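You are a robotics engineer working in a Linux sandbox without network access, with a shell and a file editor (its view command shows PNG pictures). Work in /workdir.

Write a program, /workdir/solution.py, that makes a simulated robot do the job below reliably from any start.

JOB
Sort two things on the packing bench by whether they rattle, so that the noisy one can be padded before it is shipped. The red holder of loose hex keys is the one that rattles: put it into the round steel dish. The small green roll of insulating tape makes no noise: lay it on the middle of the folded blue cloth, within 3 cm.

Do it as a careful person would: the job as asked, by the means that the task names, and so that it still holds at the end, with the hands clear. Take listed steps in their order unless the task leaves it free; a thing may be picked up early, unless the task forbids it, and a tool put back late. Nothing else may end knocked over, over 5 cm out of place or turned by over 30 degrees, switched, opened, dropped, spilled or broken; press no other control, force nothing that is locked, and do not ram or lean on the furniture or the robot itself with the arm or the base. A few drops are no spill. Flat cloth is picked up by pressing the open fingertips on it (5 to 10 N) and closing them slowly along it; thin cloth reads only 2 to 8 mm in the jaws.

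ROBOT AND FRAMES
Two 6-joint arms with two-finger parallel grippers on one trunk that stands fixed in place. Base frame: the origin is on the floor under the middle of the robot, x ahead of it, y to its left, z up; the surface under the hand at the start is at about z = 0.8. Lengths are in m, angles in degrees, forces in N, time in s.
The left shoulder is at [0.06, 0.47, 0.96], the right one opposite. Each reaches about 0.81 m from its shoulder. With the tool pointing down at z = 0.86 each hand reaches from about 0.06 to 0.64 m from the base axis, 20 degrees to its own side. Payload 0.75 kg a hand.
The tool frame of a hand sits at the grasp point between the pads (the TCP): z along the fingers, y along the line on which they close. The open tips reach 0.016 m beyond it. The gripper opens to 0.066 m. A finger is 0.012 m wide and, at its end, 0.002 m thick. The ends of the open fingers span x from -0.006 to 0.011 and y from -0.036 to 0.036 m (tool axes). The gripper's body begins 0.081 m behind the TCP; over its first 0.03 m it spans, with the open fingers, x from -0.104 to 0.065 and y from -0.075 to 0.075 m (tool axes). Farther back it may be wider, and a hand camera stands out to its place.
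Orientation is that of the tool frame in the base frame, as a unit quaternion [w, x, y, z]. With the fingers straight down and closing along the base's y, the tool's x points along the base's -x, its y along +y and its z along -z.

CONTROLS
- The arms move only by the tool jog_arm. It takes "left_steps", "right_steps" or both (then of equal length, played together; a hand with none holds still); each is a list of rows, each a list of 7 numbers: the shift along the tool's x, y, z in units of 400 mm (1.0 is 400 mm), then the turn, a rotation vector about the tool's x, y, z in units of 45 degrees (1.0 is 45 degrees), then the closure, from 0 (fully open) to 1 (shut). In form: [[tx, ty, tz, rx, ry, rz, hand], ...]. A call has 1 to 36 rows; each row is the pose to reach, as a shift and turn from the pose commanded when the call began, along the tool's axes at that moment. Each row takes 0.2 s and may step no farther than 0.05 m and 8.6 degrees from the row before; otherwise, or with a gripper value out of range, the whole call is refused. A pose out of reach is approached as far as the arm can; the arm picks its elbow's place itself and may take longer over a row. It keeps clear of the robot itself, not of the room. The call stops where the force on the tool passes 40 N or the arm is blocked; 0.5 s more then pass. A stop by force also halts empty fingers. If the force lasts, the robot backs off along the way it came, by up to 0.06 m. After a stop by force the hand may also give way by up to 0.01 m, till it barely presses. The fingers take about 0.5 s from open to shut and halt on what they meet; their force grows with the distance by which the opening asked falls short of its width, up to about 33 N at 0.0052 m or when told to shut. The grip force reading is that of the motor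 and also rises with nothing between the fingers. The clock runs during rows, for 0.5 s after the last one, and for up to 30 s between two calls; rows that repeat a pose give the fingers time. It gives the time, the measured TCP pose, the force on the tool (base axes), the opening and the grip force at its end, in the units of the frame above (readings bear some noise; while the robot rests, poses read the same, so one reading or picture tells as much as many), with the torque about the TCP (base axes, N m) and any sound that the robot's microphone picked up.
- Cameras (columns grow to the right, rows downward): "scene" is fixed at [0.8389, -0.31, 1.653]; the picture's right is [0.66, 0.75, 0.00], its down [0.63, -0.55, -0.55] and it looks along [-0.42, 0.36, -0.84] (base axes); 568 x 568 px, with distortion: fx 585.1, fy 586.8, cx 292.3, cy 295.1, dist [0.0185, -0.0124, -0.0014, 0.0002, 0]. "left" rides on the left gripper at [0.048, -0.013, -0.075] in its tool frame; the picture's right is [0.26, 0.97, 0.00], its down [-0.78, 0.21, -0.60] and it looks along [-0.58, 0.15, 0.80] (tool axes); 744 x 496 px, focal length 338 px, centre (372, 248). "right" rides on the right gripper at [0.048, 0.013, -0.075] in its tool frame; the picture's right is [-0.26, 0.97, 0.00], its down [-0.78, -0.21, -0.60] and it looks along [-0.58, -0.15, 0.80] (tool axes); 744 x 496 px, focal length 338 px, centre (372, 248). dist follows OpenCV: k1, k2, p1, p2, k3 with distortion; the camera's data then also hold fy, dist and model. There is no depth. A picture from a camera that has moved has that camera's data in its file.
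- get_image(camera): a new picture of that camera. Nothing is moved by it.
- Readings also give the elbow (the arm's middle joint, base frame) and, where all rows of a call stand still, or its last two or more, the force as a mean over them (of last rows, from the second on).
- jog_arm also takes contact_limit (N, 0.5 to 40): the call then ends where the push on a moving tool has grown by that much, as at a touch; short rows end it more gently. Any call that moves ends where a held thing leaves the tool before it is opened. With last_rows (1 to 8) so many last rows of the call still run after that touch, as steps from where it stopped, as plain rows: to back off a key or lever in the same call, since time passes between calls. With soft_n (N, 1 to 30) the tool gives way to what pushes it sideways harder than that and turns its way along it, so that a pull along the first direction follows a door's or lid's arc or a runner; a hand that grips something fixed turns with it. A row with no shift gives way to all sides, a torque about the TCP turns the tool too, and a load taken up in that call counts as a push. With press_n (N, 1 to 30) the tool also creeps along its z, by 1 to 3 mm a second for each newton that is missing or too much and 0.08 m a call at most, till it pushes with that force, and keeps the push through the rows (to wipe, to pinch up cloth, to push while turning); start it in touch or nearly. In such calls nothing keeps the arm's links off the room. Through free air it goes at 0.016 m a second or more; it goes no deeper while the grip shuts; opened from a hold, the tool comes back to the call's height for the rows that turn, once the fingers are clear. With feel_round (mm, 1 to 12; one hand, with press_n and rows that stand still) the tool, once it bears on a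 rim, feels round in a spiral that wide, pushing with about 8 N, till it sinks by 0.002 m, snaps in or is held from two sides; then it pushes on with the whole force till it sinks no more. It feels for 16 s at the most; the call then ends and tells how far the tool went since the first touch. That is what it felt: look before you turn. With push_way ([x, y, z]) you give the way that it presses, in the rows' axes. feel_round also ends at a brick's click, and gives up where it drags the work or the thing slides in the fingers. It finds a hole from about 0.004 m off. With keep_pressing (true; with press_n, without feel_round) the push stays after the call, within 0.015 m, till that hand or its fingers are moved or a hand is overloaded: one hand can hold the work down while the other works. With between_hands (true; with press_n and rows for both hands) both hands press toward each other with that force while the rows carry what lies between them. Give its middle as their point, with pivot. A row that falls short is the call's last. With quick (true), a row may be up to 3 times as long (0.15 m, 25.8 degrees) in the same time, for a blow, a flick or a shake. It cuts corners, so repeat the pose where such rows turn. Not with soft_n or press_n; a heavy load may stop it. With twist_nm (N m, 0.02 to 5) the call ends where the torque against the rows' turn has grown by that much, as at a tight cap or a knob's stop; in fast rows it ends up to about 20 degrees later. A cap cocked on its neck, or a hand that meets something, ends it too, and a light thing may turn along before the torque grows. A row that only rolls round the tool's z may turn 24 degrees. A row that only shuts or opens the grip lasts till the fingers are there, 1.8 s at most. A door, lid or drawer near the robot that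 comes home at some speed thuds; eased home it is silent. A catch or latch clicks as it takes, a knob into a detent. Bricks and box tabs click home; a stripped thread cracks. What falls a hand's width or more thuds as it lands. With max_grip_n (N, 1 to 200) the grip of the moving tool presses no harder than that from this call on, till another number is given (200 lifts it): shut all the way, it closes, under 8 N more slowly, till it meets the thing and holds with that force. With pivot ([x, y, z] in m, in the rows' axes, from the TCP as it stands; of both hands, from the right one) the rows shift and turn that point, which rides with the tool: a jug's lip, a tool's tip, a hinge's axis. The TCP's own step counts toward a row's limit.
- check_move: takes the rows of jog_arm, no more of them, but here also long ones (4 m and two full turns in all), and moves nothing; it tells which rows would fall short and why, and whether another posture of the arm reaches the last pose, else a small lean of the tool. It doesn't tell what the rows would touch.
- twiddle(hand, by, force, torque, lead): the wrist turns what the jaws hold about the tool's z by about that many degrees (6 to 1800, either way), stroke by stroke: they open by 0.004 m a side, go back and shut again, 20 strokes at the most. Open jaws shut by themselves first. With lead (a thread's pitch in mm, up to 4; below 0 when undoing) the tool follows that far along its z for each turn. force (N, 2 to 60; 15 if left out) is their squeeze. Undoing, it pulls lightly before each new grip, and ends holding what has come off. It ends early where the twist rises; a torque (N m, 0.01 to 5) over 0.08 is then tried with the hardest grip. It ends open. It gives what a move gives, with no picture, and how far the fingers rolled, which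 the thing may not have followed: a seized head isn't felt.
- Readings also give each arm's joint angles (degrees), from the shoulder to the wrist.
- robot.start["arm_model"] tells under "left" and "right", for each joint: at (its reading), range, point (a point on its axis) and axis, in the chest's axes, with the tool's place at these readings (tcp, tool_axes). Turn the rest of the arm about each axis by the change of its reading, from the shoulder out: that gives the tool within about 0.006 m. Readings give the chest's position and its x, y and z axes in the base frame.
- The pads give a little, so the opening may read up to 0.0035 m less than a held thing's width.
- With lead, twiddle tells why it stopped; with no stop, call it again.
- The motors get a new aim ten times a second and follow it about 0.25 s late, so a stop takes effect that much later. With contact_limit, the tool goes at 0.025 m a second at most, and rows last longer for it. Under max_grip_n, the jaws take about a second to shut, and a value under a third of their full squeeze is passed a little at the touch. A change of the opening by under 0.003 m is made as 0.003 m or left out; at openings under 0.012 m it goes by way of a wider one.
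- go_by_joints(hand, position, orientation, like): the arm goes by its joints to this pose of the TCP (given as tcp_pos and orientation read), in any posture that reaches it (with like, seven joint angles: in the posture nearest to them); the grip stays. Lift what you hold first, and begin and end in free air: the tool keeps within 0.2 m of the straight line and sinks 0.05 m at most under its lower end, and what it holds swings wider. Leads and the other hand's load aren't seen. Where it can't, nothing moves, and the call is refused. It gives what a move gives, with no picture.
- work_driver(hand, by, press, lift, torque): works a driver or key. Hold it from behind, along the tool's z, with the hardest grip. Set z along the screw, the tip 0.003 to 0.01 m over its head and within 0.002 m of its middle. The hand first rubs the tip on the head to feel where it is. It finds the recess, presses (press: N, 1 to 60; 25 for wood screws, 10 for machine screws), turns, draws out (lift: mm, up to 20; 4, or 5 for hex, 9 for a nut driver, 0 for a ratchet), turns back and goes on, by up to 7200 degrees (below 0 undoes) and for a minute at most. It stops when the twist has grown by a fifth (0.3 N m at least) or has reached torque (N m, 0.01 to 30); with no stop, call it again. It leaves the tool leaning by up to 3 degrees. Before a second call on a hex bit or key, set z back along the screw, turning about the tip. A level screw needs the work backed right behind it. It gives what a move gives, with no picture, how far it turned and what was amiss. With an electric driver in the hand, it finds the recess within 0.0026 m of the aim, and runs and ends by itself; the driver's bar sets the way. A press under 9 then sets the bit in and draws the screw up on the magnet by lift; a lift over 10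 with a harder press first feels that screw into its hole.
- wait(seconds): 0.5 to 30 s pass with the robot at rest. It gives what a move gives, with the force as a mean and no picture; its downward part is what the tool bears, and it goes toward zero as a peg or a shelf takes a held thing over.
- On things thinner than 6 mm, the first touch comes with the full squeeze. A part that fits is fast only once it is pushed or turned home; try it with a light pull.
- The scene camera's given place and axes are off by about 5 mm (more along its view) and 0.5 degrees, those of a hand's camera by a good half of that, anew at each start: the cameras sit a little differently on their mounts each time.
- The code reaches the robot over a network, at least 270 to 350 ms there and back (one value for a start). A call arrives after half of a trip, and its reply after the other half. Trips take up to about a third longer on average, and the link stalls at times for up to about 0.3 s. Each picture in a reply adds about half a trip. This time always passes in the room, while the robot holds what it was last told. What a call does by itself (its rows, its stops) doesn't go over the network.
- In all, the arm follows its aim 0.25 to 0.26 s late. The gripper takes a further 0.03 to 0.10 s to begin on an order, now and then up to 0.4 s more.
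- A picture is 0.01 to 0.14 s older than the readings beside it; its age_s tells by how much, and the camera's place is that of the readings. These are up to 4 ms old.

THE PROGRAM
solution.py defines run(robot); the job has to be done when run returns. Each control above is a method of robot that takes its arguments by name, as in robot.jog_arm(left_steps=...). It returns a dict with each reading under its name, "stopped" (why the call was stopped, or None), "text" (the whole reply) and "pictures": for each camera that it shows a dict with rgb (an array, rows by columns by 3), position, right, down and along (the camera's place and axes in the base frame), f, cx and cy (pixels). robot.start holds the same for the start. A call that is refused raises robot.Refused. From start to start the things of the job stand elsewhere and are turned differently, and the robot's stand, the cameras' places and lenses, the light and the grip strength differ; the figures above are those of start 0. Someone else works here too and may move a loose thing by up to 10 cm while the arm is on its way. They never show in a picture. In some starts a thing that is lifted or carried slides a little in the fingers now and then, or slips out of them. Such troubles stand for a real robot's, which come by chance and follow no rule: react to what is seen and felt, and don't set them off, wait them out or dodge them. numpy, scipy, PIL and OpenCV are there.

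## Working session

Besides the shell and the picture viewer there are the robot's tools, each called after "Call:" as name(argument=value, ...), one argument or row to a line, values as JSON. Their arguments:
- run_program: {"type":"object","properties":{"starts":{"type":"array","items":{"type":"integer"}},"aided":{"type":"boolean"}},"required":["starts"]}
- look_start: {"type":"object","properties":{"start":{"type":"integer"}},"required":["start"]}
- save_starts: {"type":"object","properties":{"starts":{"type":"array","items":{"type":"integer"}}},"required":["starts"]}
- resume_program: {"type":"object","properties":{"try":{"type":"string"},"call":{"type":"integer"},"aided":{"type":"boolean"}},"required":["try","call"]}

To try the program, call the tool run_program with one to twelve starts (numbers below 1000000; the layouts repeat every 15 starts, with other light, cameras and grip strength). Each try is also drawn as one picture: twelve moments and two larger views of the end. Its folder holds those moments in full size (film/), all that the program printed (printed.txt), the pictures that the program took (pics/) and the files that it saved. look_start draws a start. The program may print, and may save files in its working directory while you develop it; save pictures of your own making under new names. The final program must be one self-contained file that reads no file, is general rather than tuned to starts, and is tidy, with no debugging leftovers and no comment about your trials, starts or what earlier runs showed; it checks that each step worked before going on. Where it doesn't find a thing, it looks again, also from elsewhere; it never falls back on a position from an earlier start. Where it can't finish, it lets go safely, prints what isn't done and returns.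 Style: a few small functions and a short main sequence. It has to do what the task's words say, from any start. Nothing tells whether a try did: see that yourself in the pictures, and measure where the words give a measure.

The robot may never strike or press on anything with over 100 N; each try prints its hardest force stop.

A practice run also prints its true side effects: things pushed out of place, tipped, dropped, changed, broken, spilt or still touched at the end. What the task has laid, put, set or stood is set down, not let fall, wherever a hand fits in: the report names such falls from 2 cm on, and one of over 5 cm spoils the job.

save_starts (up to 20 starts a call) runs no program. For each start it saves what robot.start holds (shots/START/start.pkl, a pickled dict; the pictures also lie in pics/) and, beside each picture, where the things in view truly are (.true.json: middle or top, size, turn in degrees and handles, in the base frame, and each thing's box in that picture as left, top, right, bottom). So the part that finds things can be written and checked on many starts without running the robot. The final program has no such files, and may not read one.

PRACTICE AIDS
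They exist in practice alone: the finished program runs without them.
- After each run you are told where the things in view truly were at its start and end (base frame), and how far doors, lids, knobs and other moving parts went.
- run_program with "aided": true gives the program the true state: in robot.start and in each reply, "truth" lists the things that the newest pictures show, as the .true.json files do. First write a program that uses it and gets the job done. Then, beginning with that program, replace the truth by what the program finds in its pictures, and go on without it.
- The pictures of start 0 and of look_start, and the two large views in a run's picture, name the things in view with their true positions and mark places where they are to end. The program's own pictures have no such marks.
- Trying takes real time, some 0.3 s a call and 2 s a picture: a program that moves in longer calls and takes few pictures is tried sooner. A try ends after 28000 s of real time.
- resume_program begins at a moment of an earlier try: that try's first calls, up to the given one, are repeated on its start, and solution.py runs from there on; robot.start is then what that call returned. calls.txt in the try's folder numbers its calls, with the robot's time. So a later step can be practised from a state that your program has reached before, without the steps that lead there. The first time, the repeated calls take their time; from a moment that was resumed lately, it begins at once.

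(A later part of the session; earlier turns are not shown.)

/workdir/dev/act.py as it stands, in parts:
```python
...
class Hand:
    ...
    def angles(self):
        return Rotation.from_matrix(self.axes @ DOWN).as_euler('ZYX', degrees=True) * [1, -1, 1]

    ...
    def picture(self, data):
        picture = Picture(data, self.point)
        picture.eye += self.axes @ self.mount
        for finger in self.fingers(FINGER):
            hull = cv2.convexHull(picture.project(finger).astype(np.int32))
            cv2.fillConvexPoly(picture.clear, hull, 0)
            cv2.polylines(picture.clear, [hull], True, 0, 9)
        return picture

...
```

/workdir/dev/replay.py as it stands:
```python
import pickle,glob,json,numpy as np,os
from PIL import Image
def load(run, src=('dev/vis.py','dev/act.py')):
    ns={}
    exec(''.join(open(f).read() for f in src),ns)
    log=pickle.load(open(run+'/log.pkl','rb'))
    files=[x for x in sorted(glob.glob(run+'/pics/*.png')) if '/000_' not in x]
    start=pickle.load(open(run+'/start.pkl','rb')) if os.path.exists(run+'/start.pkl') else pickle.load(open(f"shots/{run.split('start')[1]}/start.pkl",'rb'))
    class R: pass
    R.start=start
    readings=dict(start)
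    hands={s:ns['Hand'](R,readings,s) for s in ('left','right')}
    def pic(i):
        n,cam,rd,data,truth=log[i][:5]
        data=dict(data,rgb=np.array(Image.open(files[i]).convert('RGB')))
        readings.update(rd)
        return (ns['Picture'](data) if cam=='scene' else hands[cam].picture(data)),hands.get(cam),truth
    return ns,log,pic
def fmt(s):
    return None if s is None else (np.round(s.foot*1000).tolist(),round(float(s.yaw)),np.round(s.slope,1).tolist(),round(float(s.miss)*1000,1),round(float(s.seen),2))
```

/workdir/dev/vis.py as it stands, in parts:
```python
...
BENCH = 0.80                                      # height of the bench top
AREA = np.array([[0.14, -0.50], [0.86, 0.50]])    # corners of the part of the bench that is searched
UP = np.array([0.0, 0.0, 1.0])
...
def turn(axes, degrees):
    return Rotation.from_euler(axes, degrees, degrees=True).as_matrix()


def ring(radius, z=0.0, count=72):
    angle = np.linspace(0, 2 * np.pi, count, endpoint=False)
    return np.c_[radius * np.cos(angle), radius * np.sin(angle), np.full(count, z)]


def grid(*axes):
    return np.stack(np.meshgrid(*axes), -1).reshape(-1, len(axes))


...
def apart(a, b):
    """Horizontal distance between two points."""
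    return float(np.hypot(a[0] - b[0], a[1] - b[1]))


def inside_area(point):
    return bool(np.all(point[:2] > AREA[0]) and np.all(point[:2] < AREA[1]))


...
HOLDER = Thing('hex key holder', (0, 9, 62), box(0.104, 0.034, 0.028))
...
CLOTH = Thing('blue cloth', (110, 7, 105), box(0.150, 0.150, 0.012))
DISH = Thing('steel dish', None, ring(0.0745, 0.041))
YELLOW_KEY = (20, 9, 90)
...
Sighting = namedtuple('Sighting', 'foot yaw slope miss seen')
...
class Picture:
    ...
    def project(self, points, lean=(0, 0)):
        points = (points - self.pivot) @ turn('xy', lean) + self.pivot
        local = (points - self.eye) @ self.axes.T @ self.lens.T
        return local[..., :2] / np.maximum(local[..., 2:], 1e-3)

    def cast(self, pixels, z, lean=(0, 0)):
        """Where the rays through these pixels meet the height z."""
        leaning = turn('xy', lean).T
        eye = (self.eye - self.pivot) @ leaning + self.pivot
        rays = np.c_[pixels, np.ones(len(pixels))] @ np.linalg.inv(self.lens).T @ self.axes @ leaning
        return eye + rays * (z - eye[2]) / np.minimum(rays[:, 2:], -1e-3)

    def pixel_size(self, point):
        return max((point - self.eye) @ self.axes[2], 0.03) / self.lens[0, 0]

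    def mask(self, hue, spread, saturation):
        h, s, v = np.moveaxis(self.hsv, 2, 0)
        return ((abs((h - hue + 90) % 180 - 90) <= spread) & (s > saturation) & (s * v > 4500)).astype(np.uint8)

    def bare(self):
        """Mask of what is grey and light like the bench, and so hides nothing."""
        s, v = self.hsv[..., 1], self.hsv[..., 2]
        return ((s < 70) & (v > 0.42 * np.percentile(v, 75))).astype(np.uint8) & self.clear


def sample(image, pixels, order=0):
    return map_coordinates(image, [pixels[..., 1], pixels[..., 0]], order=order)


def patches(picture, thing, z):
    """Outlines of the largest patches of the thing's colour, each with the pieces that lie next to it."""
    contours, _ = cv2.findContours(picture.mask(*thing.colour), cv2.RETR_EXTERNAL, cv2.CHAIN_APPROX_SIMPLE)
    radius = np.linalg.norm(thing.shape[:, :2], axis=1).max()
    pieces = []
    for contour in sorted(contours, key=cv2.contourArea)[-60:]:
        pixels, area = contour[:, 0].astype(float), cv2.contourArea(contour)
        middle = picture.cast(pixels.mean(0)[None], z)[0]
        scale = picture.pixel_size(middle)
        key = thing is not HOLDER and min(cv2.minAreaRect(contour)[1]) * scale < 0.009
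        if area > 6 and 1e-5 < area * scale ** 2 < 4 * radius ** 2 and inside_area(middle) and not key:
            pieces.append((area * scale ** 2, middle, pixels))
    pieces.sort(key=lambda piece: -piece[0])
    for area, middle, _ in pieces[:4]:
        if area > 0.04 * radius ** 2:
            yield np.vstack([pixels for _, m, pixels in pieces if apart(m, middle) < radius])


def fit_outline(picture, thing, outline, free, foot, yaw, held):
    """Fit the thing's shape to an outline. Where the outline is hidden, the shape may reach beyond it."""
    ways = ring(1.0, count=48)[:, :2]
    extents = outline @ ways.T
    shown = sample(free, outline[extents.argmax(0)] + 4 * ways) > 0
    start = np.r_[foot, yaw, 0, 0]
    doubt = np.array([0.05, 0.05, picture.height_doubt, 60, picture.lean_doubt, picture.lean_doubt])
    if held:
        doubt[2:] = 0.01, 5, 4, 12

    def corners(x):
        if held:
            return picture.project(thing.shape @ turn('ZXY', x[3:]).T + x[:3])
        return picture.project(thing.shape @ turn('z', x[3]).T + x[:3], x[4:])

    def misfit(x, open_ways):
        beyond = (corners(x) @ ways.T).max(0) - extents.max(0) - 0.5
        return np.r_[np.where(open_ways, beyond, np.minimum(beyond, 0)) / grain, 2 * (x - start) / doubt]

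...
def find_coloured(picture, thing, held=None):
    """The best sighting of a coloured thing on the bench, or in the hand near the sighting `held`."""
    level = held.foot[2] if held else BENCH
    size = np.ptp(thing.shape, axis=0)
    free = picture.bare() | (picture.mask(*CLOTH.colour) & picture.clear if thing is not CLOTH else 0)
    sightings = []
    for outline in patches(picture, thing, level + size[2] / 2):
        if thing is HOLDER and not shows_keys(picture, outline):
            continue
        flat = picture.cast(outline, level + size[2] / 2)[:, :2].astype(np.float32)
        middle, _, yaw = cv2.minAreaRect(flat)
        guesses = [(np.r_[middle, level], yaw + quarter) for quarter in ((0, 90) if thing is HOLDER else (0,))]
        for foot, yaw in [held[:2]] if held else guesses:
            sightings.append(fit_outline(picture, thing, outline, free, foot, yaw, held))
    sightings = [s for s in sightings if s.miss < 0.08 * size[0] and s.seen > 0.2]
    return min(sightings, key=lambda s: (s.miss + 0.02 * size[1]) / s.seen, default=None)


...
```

View /tmp/m.png

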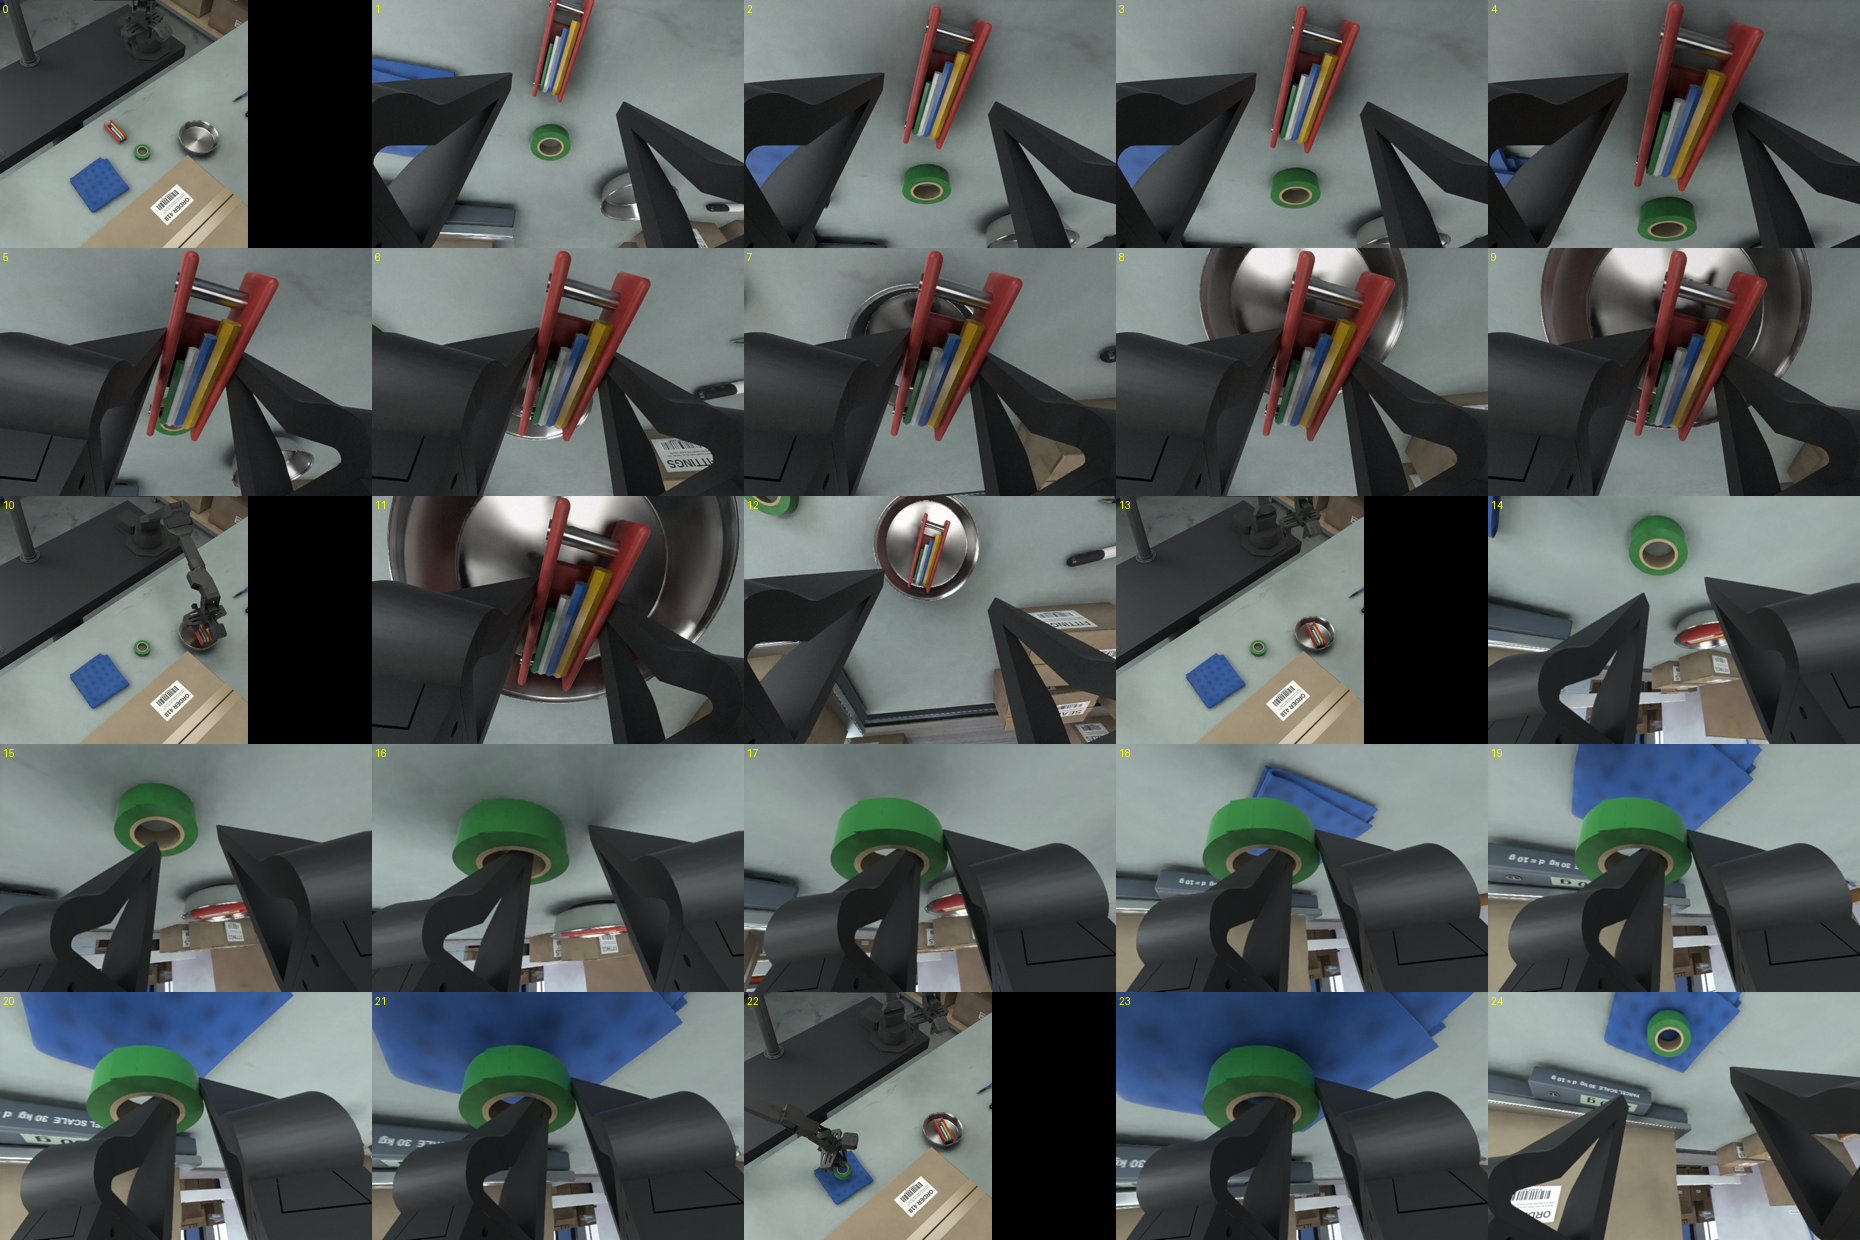

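```bash
cd /workdir; cp dev/vis.py dev/vis_old.py; cat dev/t_scene.py; python - <<'E'
s=open('dev/vis.py').read()
a=s.index('def sample(')
s=s[:a]+'''def sample(image, pixels, order=0):
    return map_coordinates(image, [pixels[..., 1], pixels[..., 0]], order=order)


def shows_keys(picture, outline):
    within = np.zeros_like(picture.clear)
    cv2.fillConvexPoly(within, cv2.convexHull(outline.astype(np.int32)), 1)
    return (within & picture.mask(*YELLOW_KEY)).sum() > 0.004 * within.sum()


def patches(picture, thing, level):
    """Outlines of the largest patches of the thing's colour, each with the pieces that lie next to it."""
    contours, _ = cv2.findContours(picture.mask(*thing.colour), cv2.RETR_EXTERNAL, cv2.CHAIN_APPROX_SIMPLE)
    radius = np.linalg.norm(thing.shape[:, :2], axis=1).max()
    pieces = []
    for contour in sorted(contours, key=cv2.contourArea)[-60:]:
        pixels, area = contour[:, 0].astype(float), cv2.contourArea(contour)
        middle = picture.cast(pixels.mean(0)[None], level + thing.shape[:, 2].mean())[0]
        scale = picture.pixel_size(middle)
        key = thing is not HOLDER and min(cv2.minAreaRect(contour)[1]) * scale < 0.009
        if area > 6 and 1e-5 < area * scale ** 2 < 6 * radius ** 2 and inside_area(middle) and not key:
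            pieces.append((area * scale ** 2, middle, pixels))
    pieces.sort(key=lambda piece: -piece[0])
    for area, middle, _ in pieces[:4]:
        if area > 0.04 * radius ** 2:
            yield np.vstack([pixels for _, m, pixels in pieces if apart(m, middle) < 1.3 * radius])


def fit_outline(picture, thing, outline, foot, yaw, held):
    """Fit the thing's shape to an outline. Where the outline is hidden, the shape may reach beyond it."""
    ways = ring(1.0, count=48)[:, :2]
    extents = outline @ ways.T
    free = picture.bare() | picture.mask(*CLOTH.colour) & picture.clear
    shown = sample(free, outline[extents.argmax(0)] + 4 * ways) > 0
    start = np.r_[foot, yaw, 0, 0]
    doubt = np.array([0.05, 0.05, picture.height_doubt, 60, picture.lean_doubt, picture.lean_doubt])
    if held:
        doubt[2:] = 0.01, 5, 4, 12

    def corners(x):
        if held:
            return picture.project(thing.shape @ turn('ZXY', x[3:]).T + x[:3])
        return picture.project(thing.shape @ turn('z', x[3]).T + x[:3], x[4:])

    def misfit(x, open_ways):
        beyond = (corners(x) @ ways.T).max(0) - extents.max(0) - 0.5
        return np.r_[np.where(open_ways, beyond, np.minimum(beyond, 0)) / grain, 2 * (x - start) / doubt]

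    x, open_ways = start, shown
    grain = max(1.0, 0.012 * np.ptp(thing.shape[:, 1]) / picture.pixel_size(foot))
    for _ in range(2):
        x = least_squares(misfit, x, args=(open_ways,), loss='soft_l1', x_scale=doubt, max_nfev=40).x
        pixels = corners(x)
        open_ways = shown & (sample(picture.clear, pixels[(pixels @ ways.T).argmax(0)]) > 0)
    miss = abs(misfit(x, open_ways)[:len(ways)]).sum() / max(open_ways.sum(), 1) * grain * picture.pixel_size(x[:3])
    return Sighting(x[:3], x[3], x[4:], miss, open_ways.mean())


def best(sightings, thing):
    size = np.ptp(thing.shape, axis=0)
    sightings = [s for s in sightings if s.miss < 0.08 * size[0] and s.seen > 0.2]
    return min(sightings, key=lambda s: (s.miss + 0.02 * size[1]) / s.seen, default=None)


def find_loose(picture, thing, level=BENCH):
    """The holder or the tape, lying at this level."""
    outlines = list(patches(picture, thing, level))
    if thing is HOLDER:
        outlines = [outline for outline in outlines if shows_keys(picture, outline)] or outlines
    sightings = []
    for outline in outlines:
        flat = picture.cast(outline, level + thing.shape[:, 2].mean())
        middle, _, yaw = cv2.minAreaRect(flat[:, :2].astype(np.float32))
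        for quarter in (0, 90) if thing is HOLDER else (0,):
            sightings.append(fit_outline(picture, thing, outline, np.r_[middle, level], yaw + quarter, False))
    return best(sightings, thing)


def find_held(picture, thing, foot, yaw):
    """The holder or the tape in the hand, near where it should be."""
    return best([fit_outline(picture, thing, outline, foot, yaw, True)
                 for outline in patches(picture, thing, foot[2])], thing)


def fit_square(picture, outline, foot, yaw):
    """Fit the cloth's square to the parts of an outline that border on the bare bench."""
    hull = cv2.convexHull(outline.astype(np.float32))[:, 0]
    sides = np.roll(hull, -1, 0) - hull
    lengths = np.linalg.norm(sides, axis=1)
    which, part = np.divmod(np.interp(np.linspace(0, lengths.sum(), 120, endpoint=False),
                                      np.r_[0, lengths.cumsum()], np.arange(len(hull) + 1)), 1)
    which = which.astype(int)
    pixels = hull[which] + part[:, None] * sides[which]
    outward = (sides[:, ::-1] * [1, -1] / lengths[:, None])[which]
    shown = (sample(picture.bare(), pixels + 4 * outward) & sample(picture.mask(*CLOTH.colour), pixels - 4 * outward)) > 0
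    half, _, thickness = CLOTH.shape[-1]
    swell = 1 / (1 - thickness / (picture.eye[2] - BENCH))
    start = np.r_[foot[:2], yaw, 0, 0]
    doubt = np.array([0.02, 0.02, 30, picture.lean_doubt / 2, picture.lean_doubt / 2])

    def misfit(x):
        flat, eye = (((points - np.r_[x[:2], 0]) @ turn('z', x[2]))[..., :2]
                     for points in (picture.cast(pixels, BENCH, x[3:]), picture.eye))
        beyond = np.minimum(abs(flat), abs(eye + (flat - eye) / swell)).max(1) - half
        return np.r_[np.where(shown, beyond, np.maximum(beyond, 0)) / 0.006, (x - start) / doubt]

    x = least_squares(misfit, start, loss='soft_l1', x_scale=doubt, max_nfev=40).x
    steps = np.linalg.norm(np.diff(picture.cast(np.r_[pixels, pixels[:1]], BENCH), axis=0), axis=1)
    miss = 0.006 * abs(misfit(x)[:len(pixels)]).sum() / max(shown.sum(), 1)
    return Sighting(np.r_[x[:2], BENCH], x[2], x[3:], miss, steps[shown].sum() / (8 * half))


def find_cloth(picture, expected=None):
    sightings = []
    for outline in patches(picture, CLOTH, BENCH):
        middle, _, yaw = cv2.minAreaRect(picture.cast(outline, BENCH)[:, :2].astype(np.float32))
        guesses = [expected[:2]] if expected else [(middle, yaw), (middle, yaw + 45)]
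        sightings += [fit_square(picture, outline, *guess) for guess in guesses]
    return best(sightings, CLOTH)


def find_dish(picture, expected=None):
    """The dish's rim: a round edge of its size, within which the picture is less green than the bench."""
    logs = np.log(cv2.GaussianBlur(picture.rgb.astype(np.float32), (0, 0), 1.2) + 5)
    green = cv2.GaussianBlur(logs[..., 1] - (logs[..., 0] + logs[..., 2]) / 2, (0, 0), 1.2)
    grey = (picture.hsv[..., 1] < 75) & (picture.clear > 0)
    bench = grey & (abs(green - np.percentile(green[picture.bare() > 0], 65)) < 0.035)
    steel = grey | (picture.mask(0, 12, 0) & picture.clear > 0)      # the steel may mirror the red holder
    steel, bench = steel.astype(np.float32), bench.astype(np.float32)
    spokes, (radius, _, height) = ring(1.0), DISH.shape[0]

    def likeness(middle, gap, lean=(0, 0), order=1):
        outer, inner = (picture.project(middle + (radius + way) * spokes, lean) for way in (gap, -gap))
        tint, light = (sample(image, outer, order) - sample(image, inner, order) for image in (green, logs[..., 1]))
        shown = sample(bench, outer, order) * sample(steel, inner, order)
        return shown * (np.clip(tint / 0.03, -1, 1) + np.clip(abs(light) / 0.2, 0, 1) - 0.4), shown

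    area = AREA if expected is None else expected.foot[:2] + [[-0.12], [0.12]]
    middles = grid(*(np.arange(low, high, 0.006) for low, high in area.T), [BENCH + height])
    scores = likeness(middles[:, None], 0.006, order=0)[0].mean(1)
    x = np.r_[middles[scores.argmax()], 0, 0]
    start, doubt = x, np.array([0.02, 0.02, picture.height_doubt, picture.lean_doubt, picture.lean_doubt])
    for gap in (0.006, 0.003):
        x = climb(lambda x: likeness(x[:3], gap, x[3:])[0].mean() - 0.01 * np.sum(((x - start) / doubt) ** 2),
                  x, np.minimum(doubt / 2, [gap, gap, gap, 2, 2]))
    score, shown = likeness(x[:3], 0.003, x[3:])
    DBG[:] = [score.mean().round(2), shown.mean().round(2), (score.sum()/max(1,shown.sum())).round(2)]
    if score.mean() < (0.2 if expected else 0.3) or score.sum() < 0.75 * shown.sum():
        return None
    return Sighting(x[:3] - height * UP, 0.0, x[3:], 0.0, shown.mean())


def climb(score, start, steps):
    simplex = np.vstack([np.zeros(len(start)), np.eye(len(start))])
    options = dict(initial_simplex=simplex, xatol=0.03, fatol=1.0, maxfev=400)
    return start + steps * minimize(lambda x: -score(start + steps * x), simplex[0], method='Nelder-Mead', options=options).x


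def find(picture, thing, expected=None):
    if thing is DISH:
        return find_dish(picture, expected)
    return find_cloth(picture, expected) if thing is CLOTH else find_loose(picture, thing)

DBG=[]
'''
s=s.replace('''    def bare(self):''','''    def hide(self, points):
        """Take what lies behind these points out of the clear part of the picture."""
        hull = cv2.convexHull(self.project(points).astype(np.int32))
        cv2.fillConvexPoly(self.clear, hull, 0)
        cv2.polylines(self.clear, [hull], True, 0, 9)

    def bare(self):''')
open('dev/vis.py','w').write(s)
s=open('dev/act.py').read()
s=s.replace('''            hull = cv2.convexHull(picture.project(finger).astype(np.int32))
            cv2.fillConvexPoly(picture.clear, hull, 0)
            cv2.polylines(picture.clear, [hull], True, 0, 9)
''','''            picture.hide(finger)
''')
open('dev/act.py','w').write(s)
E
cat > dev/t_goal.py <<'E'
import sys; sys.path.insert(0,'dev')
from replay import *
for run,dish,cloth in (('runs/005_start14',[6,7,8,9,11,12,13,22],[18,19,20,21,23,24,22]),('runs/005_start13',[11,12,13,14,17],[23,24,25,26,28,29,27])):
    ns,log,pic=load(run); g=ns
    p0,_,tr=pic(0); T={t['name'][:4]:t for t in tr}
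    print(run,T['stee']['centre'],T['fold']['centre'],T['fold']['yaw']%90)
    for goal,thing,idx,k in ((g['DISH'],g['HOLDER'],dish,'hex '),(g['CLOTH'],g['TAPE'],cloth,'insu')):
        e=g['find'](p0,goal); print(' scene',fmt(e))
        for i in idx:
            p,h,tr=pic(i); t=[t for t in tr if t['name'][:4]==k][0]
            if h is not None and np.linalg.norm(h.point-t['centre'])<0.04:
                held=g['find_held'](p,thing,np.array(t['centre'])-[0,0,t['size'][2]/2],h.angles[0])
                if held: p.hide(thing.shape@g['turn']('ZXY',[held.yaw,*held.slope]).T+held.foot)
            elif goal is g['CLOTH']: print('     tape',fmt(g['find_loose'](p,thing,0.82)),t['centre'])
            print('  ',i,fmt(g['find'](p,goal,e)),g['DBG'] if goal is g['DISH'] else '', '| free', fmt(g['find'](p,goal)))
E
python dev/t_goal.py | sed 's/np.float32//g'
```

```text
import pickle,json,sys,time; sys.path.insert(0,'dev')
from vis import *
N={'hex ':HOLDER,'insu':TAPE,'fold':CLOTH,'stee':DISH}
E={k:[] for k in N}; t0=time.time()
for i in range(int(sys.argv[1]),int(sys.argv[2])):
    s=pickle.load(open(f'shots/{i}/start.pkl','rb')); p=Picture(s['pictures']['scene'])
    T={t['name'][:4]:t for t in json.load(open(f'shots/{i%15}/pics/000_scene.true.json'))['things']}
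    for k,th in N.items():
        f=find(p,th)
        if f is None: print(i,k,'none',DBG if k=='stee' else '',T[k]['centre']); continue
        e=(f.foot[:2]-T[k]['centre'][:2])*1000; per=180 if k=='hex ' else 90
        ye=(f.yaw-T[k]['yaw']+per/2)%per-per/2
        E[k].append([*e,ye,f.miss*1000,f.seen])
        if np.hypot(*e)>25 or f.seen<.6: print(i,k,e.round(0),round(ye),round(f.miss*1000,1),round(f.seen,2))
for k,v in E.items():
    v=np.array(v); print(k,len(v),'med',np.median(v,0).round(1),'sd',v.std(0).round(1),'max',abs(v).max(0).round(1))
print(time.time()-t0)
runs/005_start14 [0.563, 0.272, 0.821] [0.458, -0.127, 0.81] 86.0
 scene ([569.0, 268.0, 800.0], 0, [-0.0, -0.0], 0.0, 1.0)
   6 ([585.0, 267.0, 799.0], 0, [1.4, -0.8], 0.0, 0.2) [(0.25), (0.2), (1.24)] | free None
   7 ([567.0, 263.0, 800.0], 0, [-0.0, 0.1], 0.0, 0.17) [(0.27), (0.17), (1.6)] | free None
   8 ([563.0, 268.0, 800.0], 0, [1.4, 0.3], 0.0, 0.28) [(0.44), (0.28), (1.58)] | free ([563.0, 268.0, 800.0], 0, [1.5, 0.6], 0.0, 0.28)
   9 ([567.0, 268.0, 800.0], 0, [0.3, 0.1], 0.0, 0.26) [(0.43), (0.28), (1.58)] | free ([568.0, 269.0, 801.0], 0, [0.2, -0.4], 0.0, 0.28)
   11 ([578.0, 261.0, 792.0], 0, [2.3, 1.4], 0.0, 0.37) [(0.47), (0.31), (1.52)] | free ([572.0, 272.0, 799.0], 0, [1.8, -0.5], 0.0, 0.31)
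   12 ([578.0, 263.0, 807.0], 0, [0.6, 0.5], 0.0, 0.78) [(1.19), (0.78), (1.53)] | free ([578.0, 262.0, 807.0], 0, [0.3, 0.3], 0.0, 0.78)
   13 ([569.0, 267.0, 800.0], 0, [0.0, -0.0], 0.0, 0.99) [(1.36), (0.99), (1.37)] | free ([569.0, 267.0, 800.0], 0, [-0.0, 0.0], 0.0, 0.99)
   22 ([568.0, 264.0, 800.0], 0, [-0.0, -0.0], 0.0, 0.98) [(1.38), (0.99), (1.39)] | free ([569.0, 267.0, 800.0], 0, [0.0, 0.0], 0.0, 0.99)
 scene ([465.0, -132.0, 800.0], 86, [-0.0, -0.0], 3.2, 1.03)
   18 ([456.0, -133.0, 800.0], 91, [-1.6, 0.4], 1.3, 0.34)  | free ([455.0, -133.0, 800.0], 1, [-1.5, 0.6], 1.3, 0.34)
   19 ([448.0, -133.0, 800.0], 83, [-1.3, 0.7], 1.7, 0.32)  | free ([447.0, -133.0, 800.0], -7, [-1.2, 0.8], 1.7, 0.32)
   20 ([456.0, -129.0, 800.0], 81, [-0.2, -0.2], 0.6, 0.32)  | free ([456.0, -129.0, 800.0], -9, [-0.1, -0.3], 0.5, 0.32)
   21 ([457.0, -131.0, 800.0], 81, [-0.5, -0.7], 0.9, 0.26)  | free ([457.0, -131.0, 800.0], -9, [-0.4, -0.7], 0.9, 0.26)
   23 None  | free None
     tape ([456.0, -126.0, 815.0], 29, [-1.0, 0.1], 0.2, 1.0) [0.46, -0.123, 0.83]
   24 ([445.0, -129.0, 800.0], 84, [-1.2, 0.2], 1.2, 0.65)  | free ([444.0, -128.0, 800.0], 84, [-1.0, 0.4], 1.2, 0.65)
     tape ([459.0, -126.0, 820.0], 83, [-0.0, -0.0], 0.7, 0.71) [0.465, -0.126, 0.851]
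   22 ([465.0, -132.0, 800.0], 86, [-0.0, -0.0], 3.9, 0.82)  | free ([465.0, -132.0, 800.0], 86, [-0.0, -0.0], 3.9, 0.82)
runs/005_start13 [0.715, 0.172, 0.821] [0.449, -0.159, 0.81] 17.0
 scene ([717.0, 165.0, 800.0], 0, [0.0, -0.0], 0.0, 0.85)
   11 ([718.0, 175.0, 801.0], 0, [0.5, -2.0], 0.0, 0.54) [(0.77), (0.54), (1.42)] | free ([716.0, 178.0, 798.0], 0, [1.0, -1.1], 0.0, 0.54)
   12 ([720.0, 173.0, 799.0], 0, [1.3, -1.1], 0.0, 0.53) [(0.79), (0.53), (1.49)] | free ([719.0, 172.0, 799.0], 0, [1.0, -1.0], 0.0, 0.53)
   13 ([712.0, 167.0, 800.0], 0, [-0.4, 0.4], 0.0, 0.39) [(0.57), (0.39), (1.47)] | free ([712.0, 168.0, 799.0], 0, [-0.4, 0.7], 0.0, 0.39)
   14 ([760.0, 162.0, 800.0], 0, [2.7, 0.4], 0.0, 0.25) [(0.2), (0.29), (0.7)] | free None
   17 ([720.0, 176.0, 800.0], 0, [1.4, -1.2], 0.0, 0.75) [(1.01), (0.75), (1.34)] | free ([720.0, 176.0, 801.0], 0, [1.3, -1.4], 0.0, 0.75)
 scene ([450.0, -170.0, 800.0], 17, [0.0, -0.0], 2.3, 1.04)
   23 ([443.0, -160.0, 800.0], 14, [-0.7, 0.1], 0.9, 0.28)  | free ([443.0, -160.0, 800.0], 104, [-0.6, 0.2], 0.9, 0.28)
   24 ([440.0, -164.0, 800.0], 15, [-2.7, 1.8], 2.3, 0.25)  | free ([440.0, -163.0, 800.0], 105, [-2.4, 1.8], 2.4, 0.25)
   25 ([448.0, -156.0, 800.0], 13, [-0.7, 1.4], 2.4, 0.29)  | free ([471.0, -151.0, 800.0], 102, [-0.5, 1.4], 2.4, 0.29)
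   26 ([448.0, -158.0, 800.0], 13, [-0.6, 0.7], 2.4, 0.31)  | free ([439.0, -161.0, 800.0], 102, [-0.7, 0.5], 2.3, 0.31)
   28 ([440.0, -160.0, 800.0], 14, [-0.3, 0.4], 0.9, 0.32)  | free ([441.0, -160.0, 800.0], 104, [-0.1, 0.4], 0.9, 0.32)
     tape ([445.0, -166.0, 819.0], 18, [-0.3, 0.7], 0.3, 1.0) [0.45, -0.171, 0.83]
   29 ([436.0, -159.0, 800.0], 16, [-1.8, 2.1], 1.8, 0.7)  | free ([437.0, -157.0, 800.0], 16, [-1.4, 2.0], 1.9, 0.7)
     tape ([434.0, -201.0, 820.0], 40, [-0.0, 0.0], 4.6, 0.75) [0.45, -0.171, 0.847]
   27 ([451.0, -170.0, 800.0], 17, [0.0, 0.0], 2.3, 0.84)  | free ([451.0, -170.0, 800.0], 107, [0.0, 0.0], 2.3, 0.84)
```

```bash
cd /workdir; cat > /tmp/o.py <<'E'
import sys; sys.path.insert(0,'dev')
from replay import *
import cv2
ims=[]
for run,idx in (('runs/005_start14',[12,11]),('runs/005_start13',[14,17])):
    g,log,pic=load(run); p0,_,tr=pic(0); e=g['find'](p0,g['DISH'])
    for i in idx:
        p,h,tr=pic(i); s=g['find'](p,g['DISH'],e); im=p.rgb.copy(); print(np.round(h.point,3),np.round(p.eye,3))
        for q in p.project(g['DISH'].shape+s.foot,s.slope): cv2.circle(im,tuple(int(v) for v in q),2,(255,255,0),-1)
        t=[t for t in tr if t['name'][:4]=='stee'][0]
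        for q in p.project(g['DISH'].shape+np.r_[t['centre'][:2],0.8]): cv2.circle(im,tuple(int(v) for v in q),2,(255,0,255),-1)
        ims.append(im)
cv2.imwrite('/tmp/m.png',np.vstack([np.hstack(ims[:2]),np.hstack(ims[2:])])[...,::-1])
E
python /tmp/o.py
```

```text
[0.559 0.273 1.024] [0.513 0.272 1.101]
[0.559 0.273 0.829] [0.513 0.272 0.908]
[0.708 0.172 0.847] [0.635 0.195 0.883]
[0.606 0.219 0.99 ] [0.532 0.242 1.026]
```

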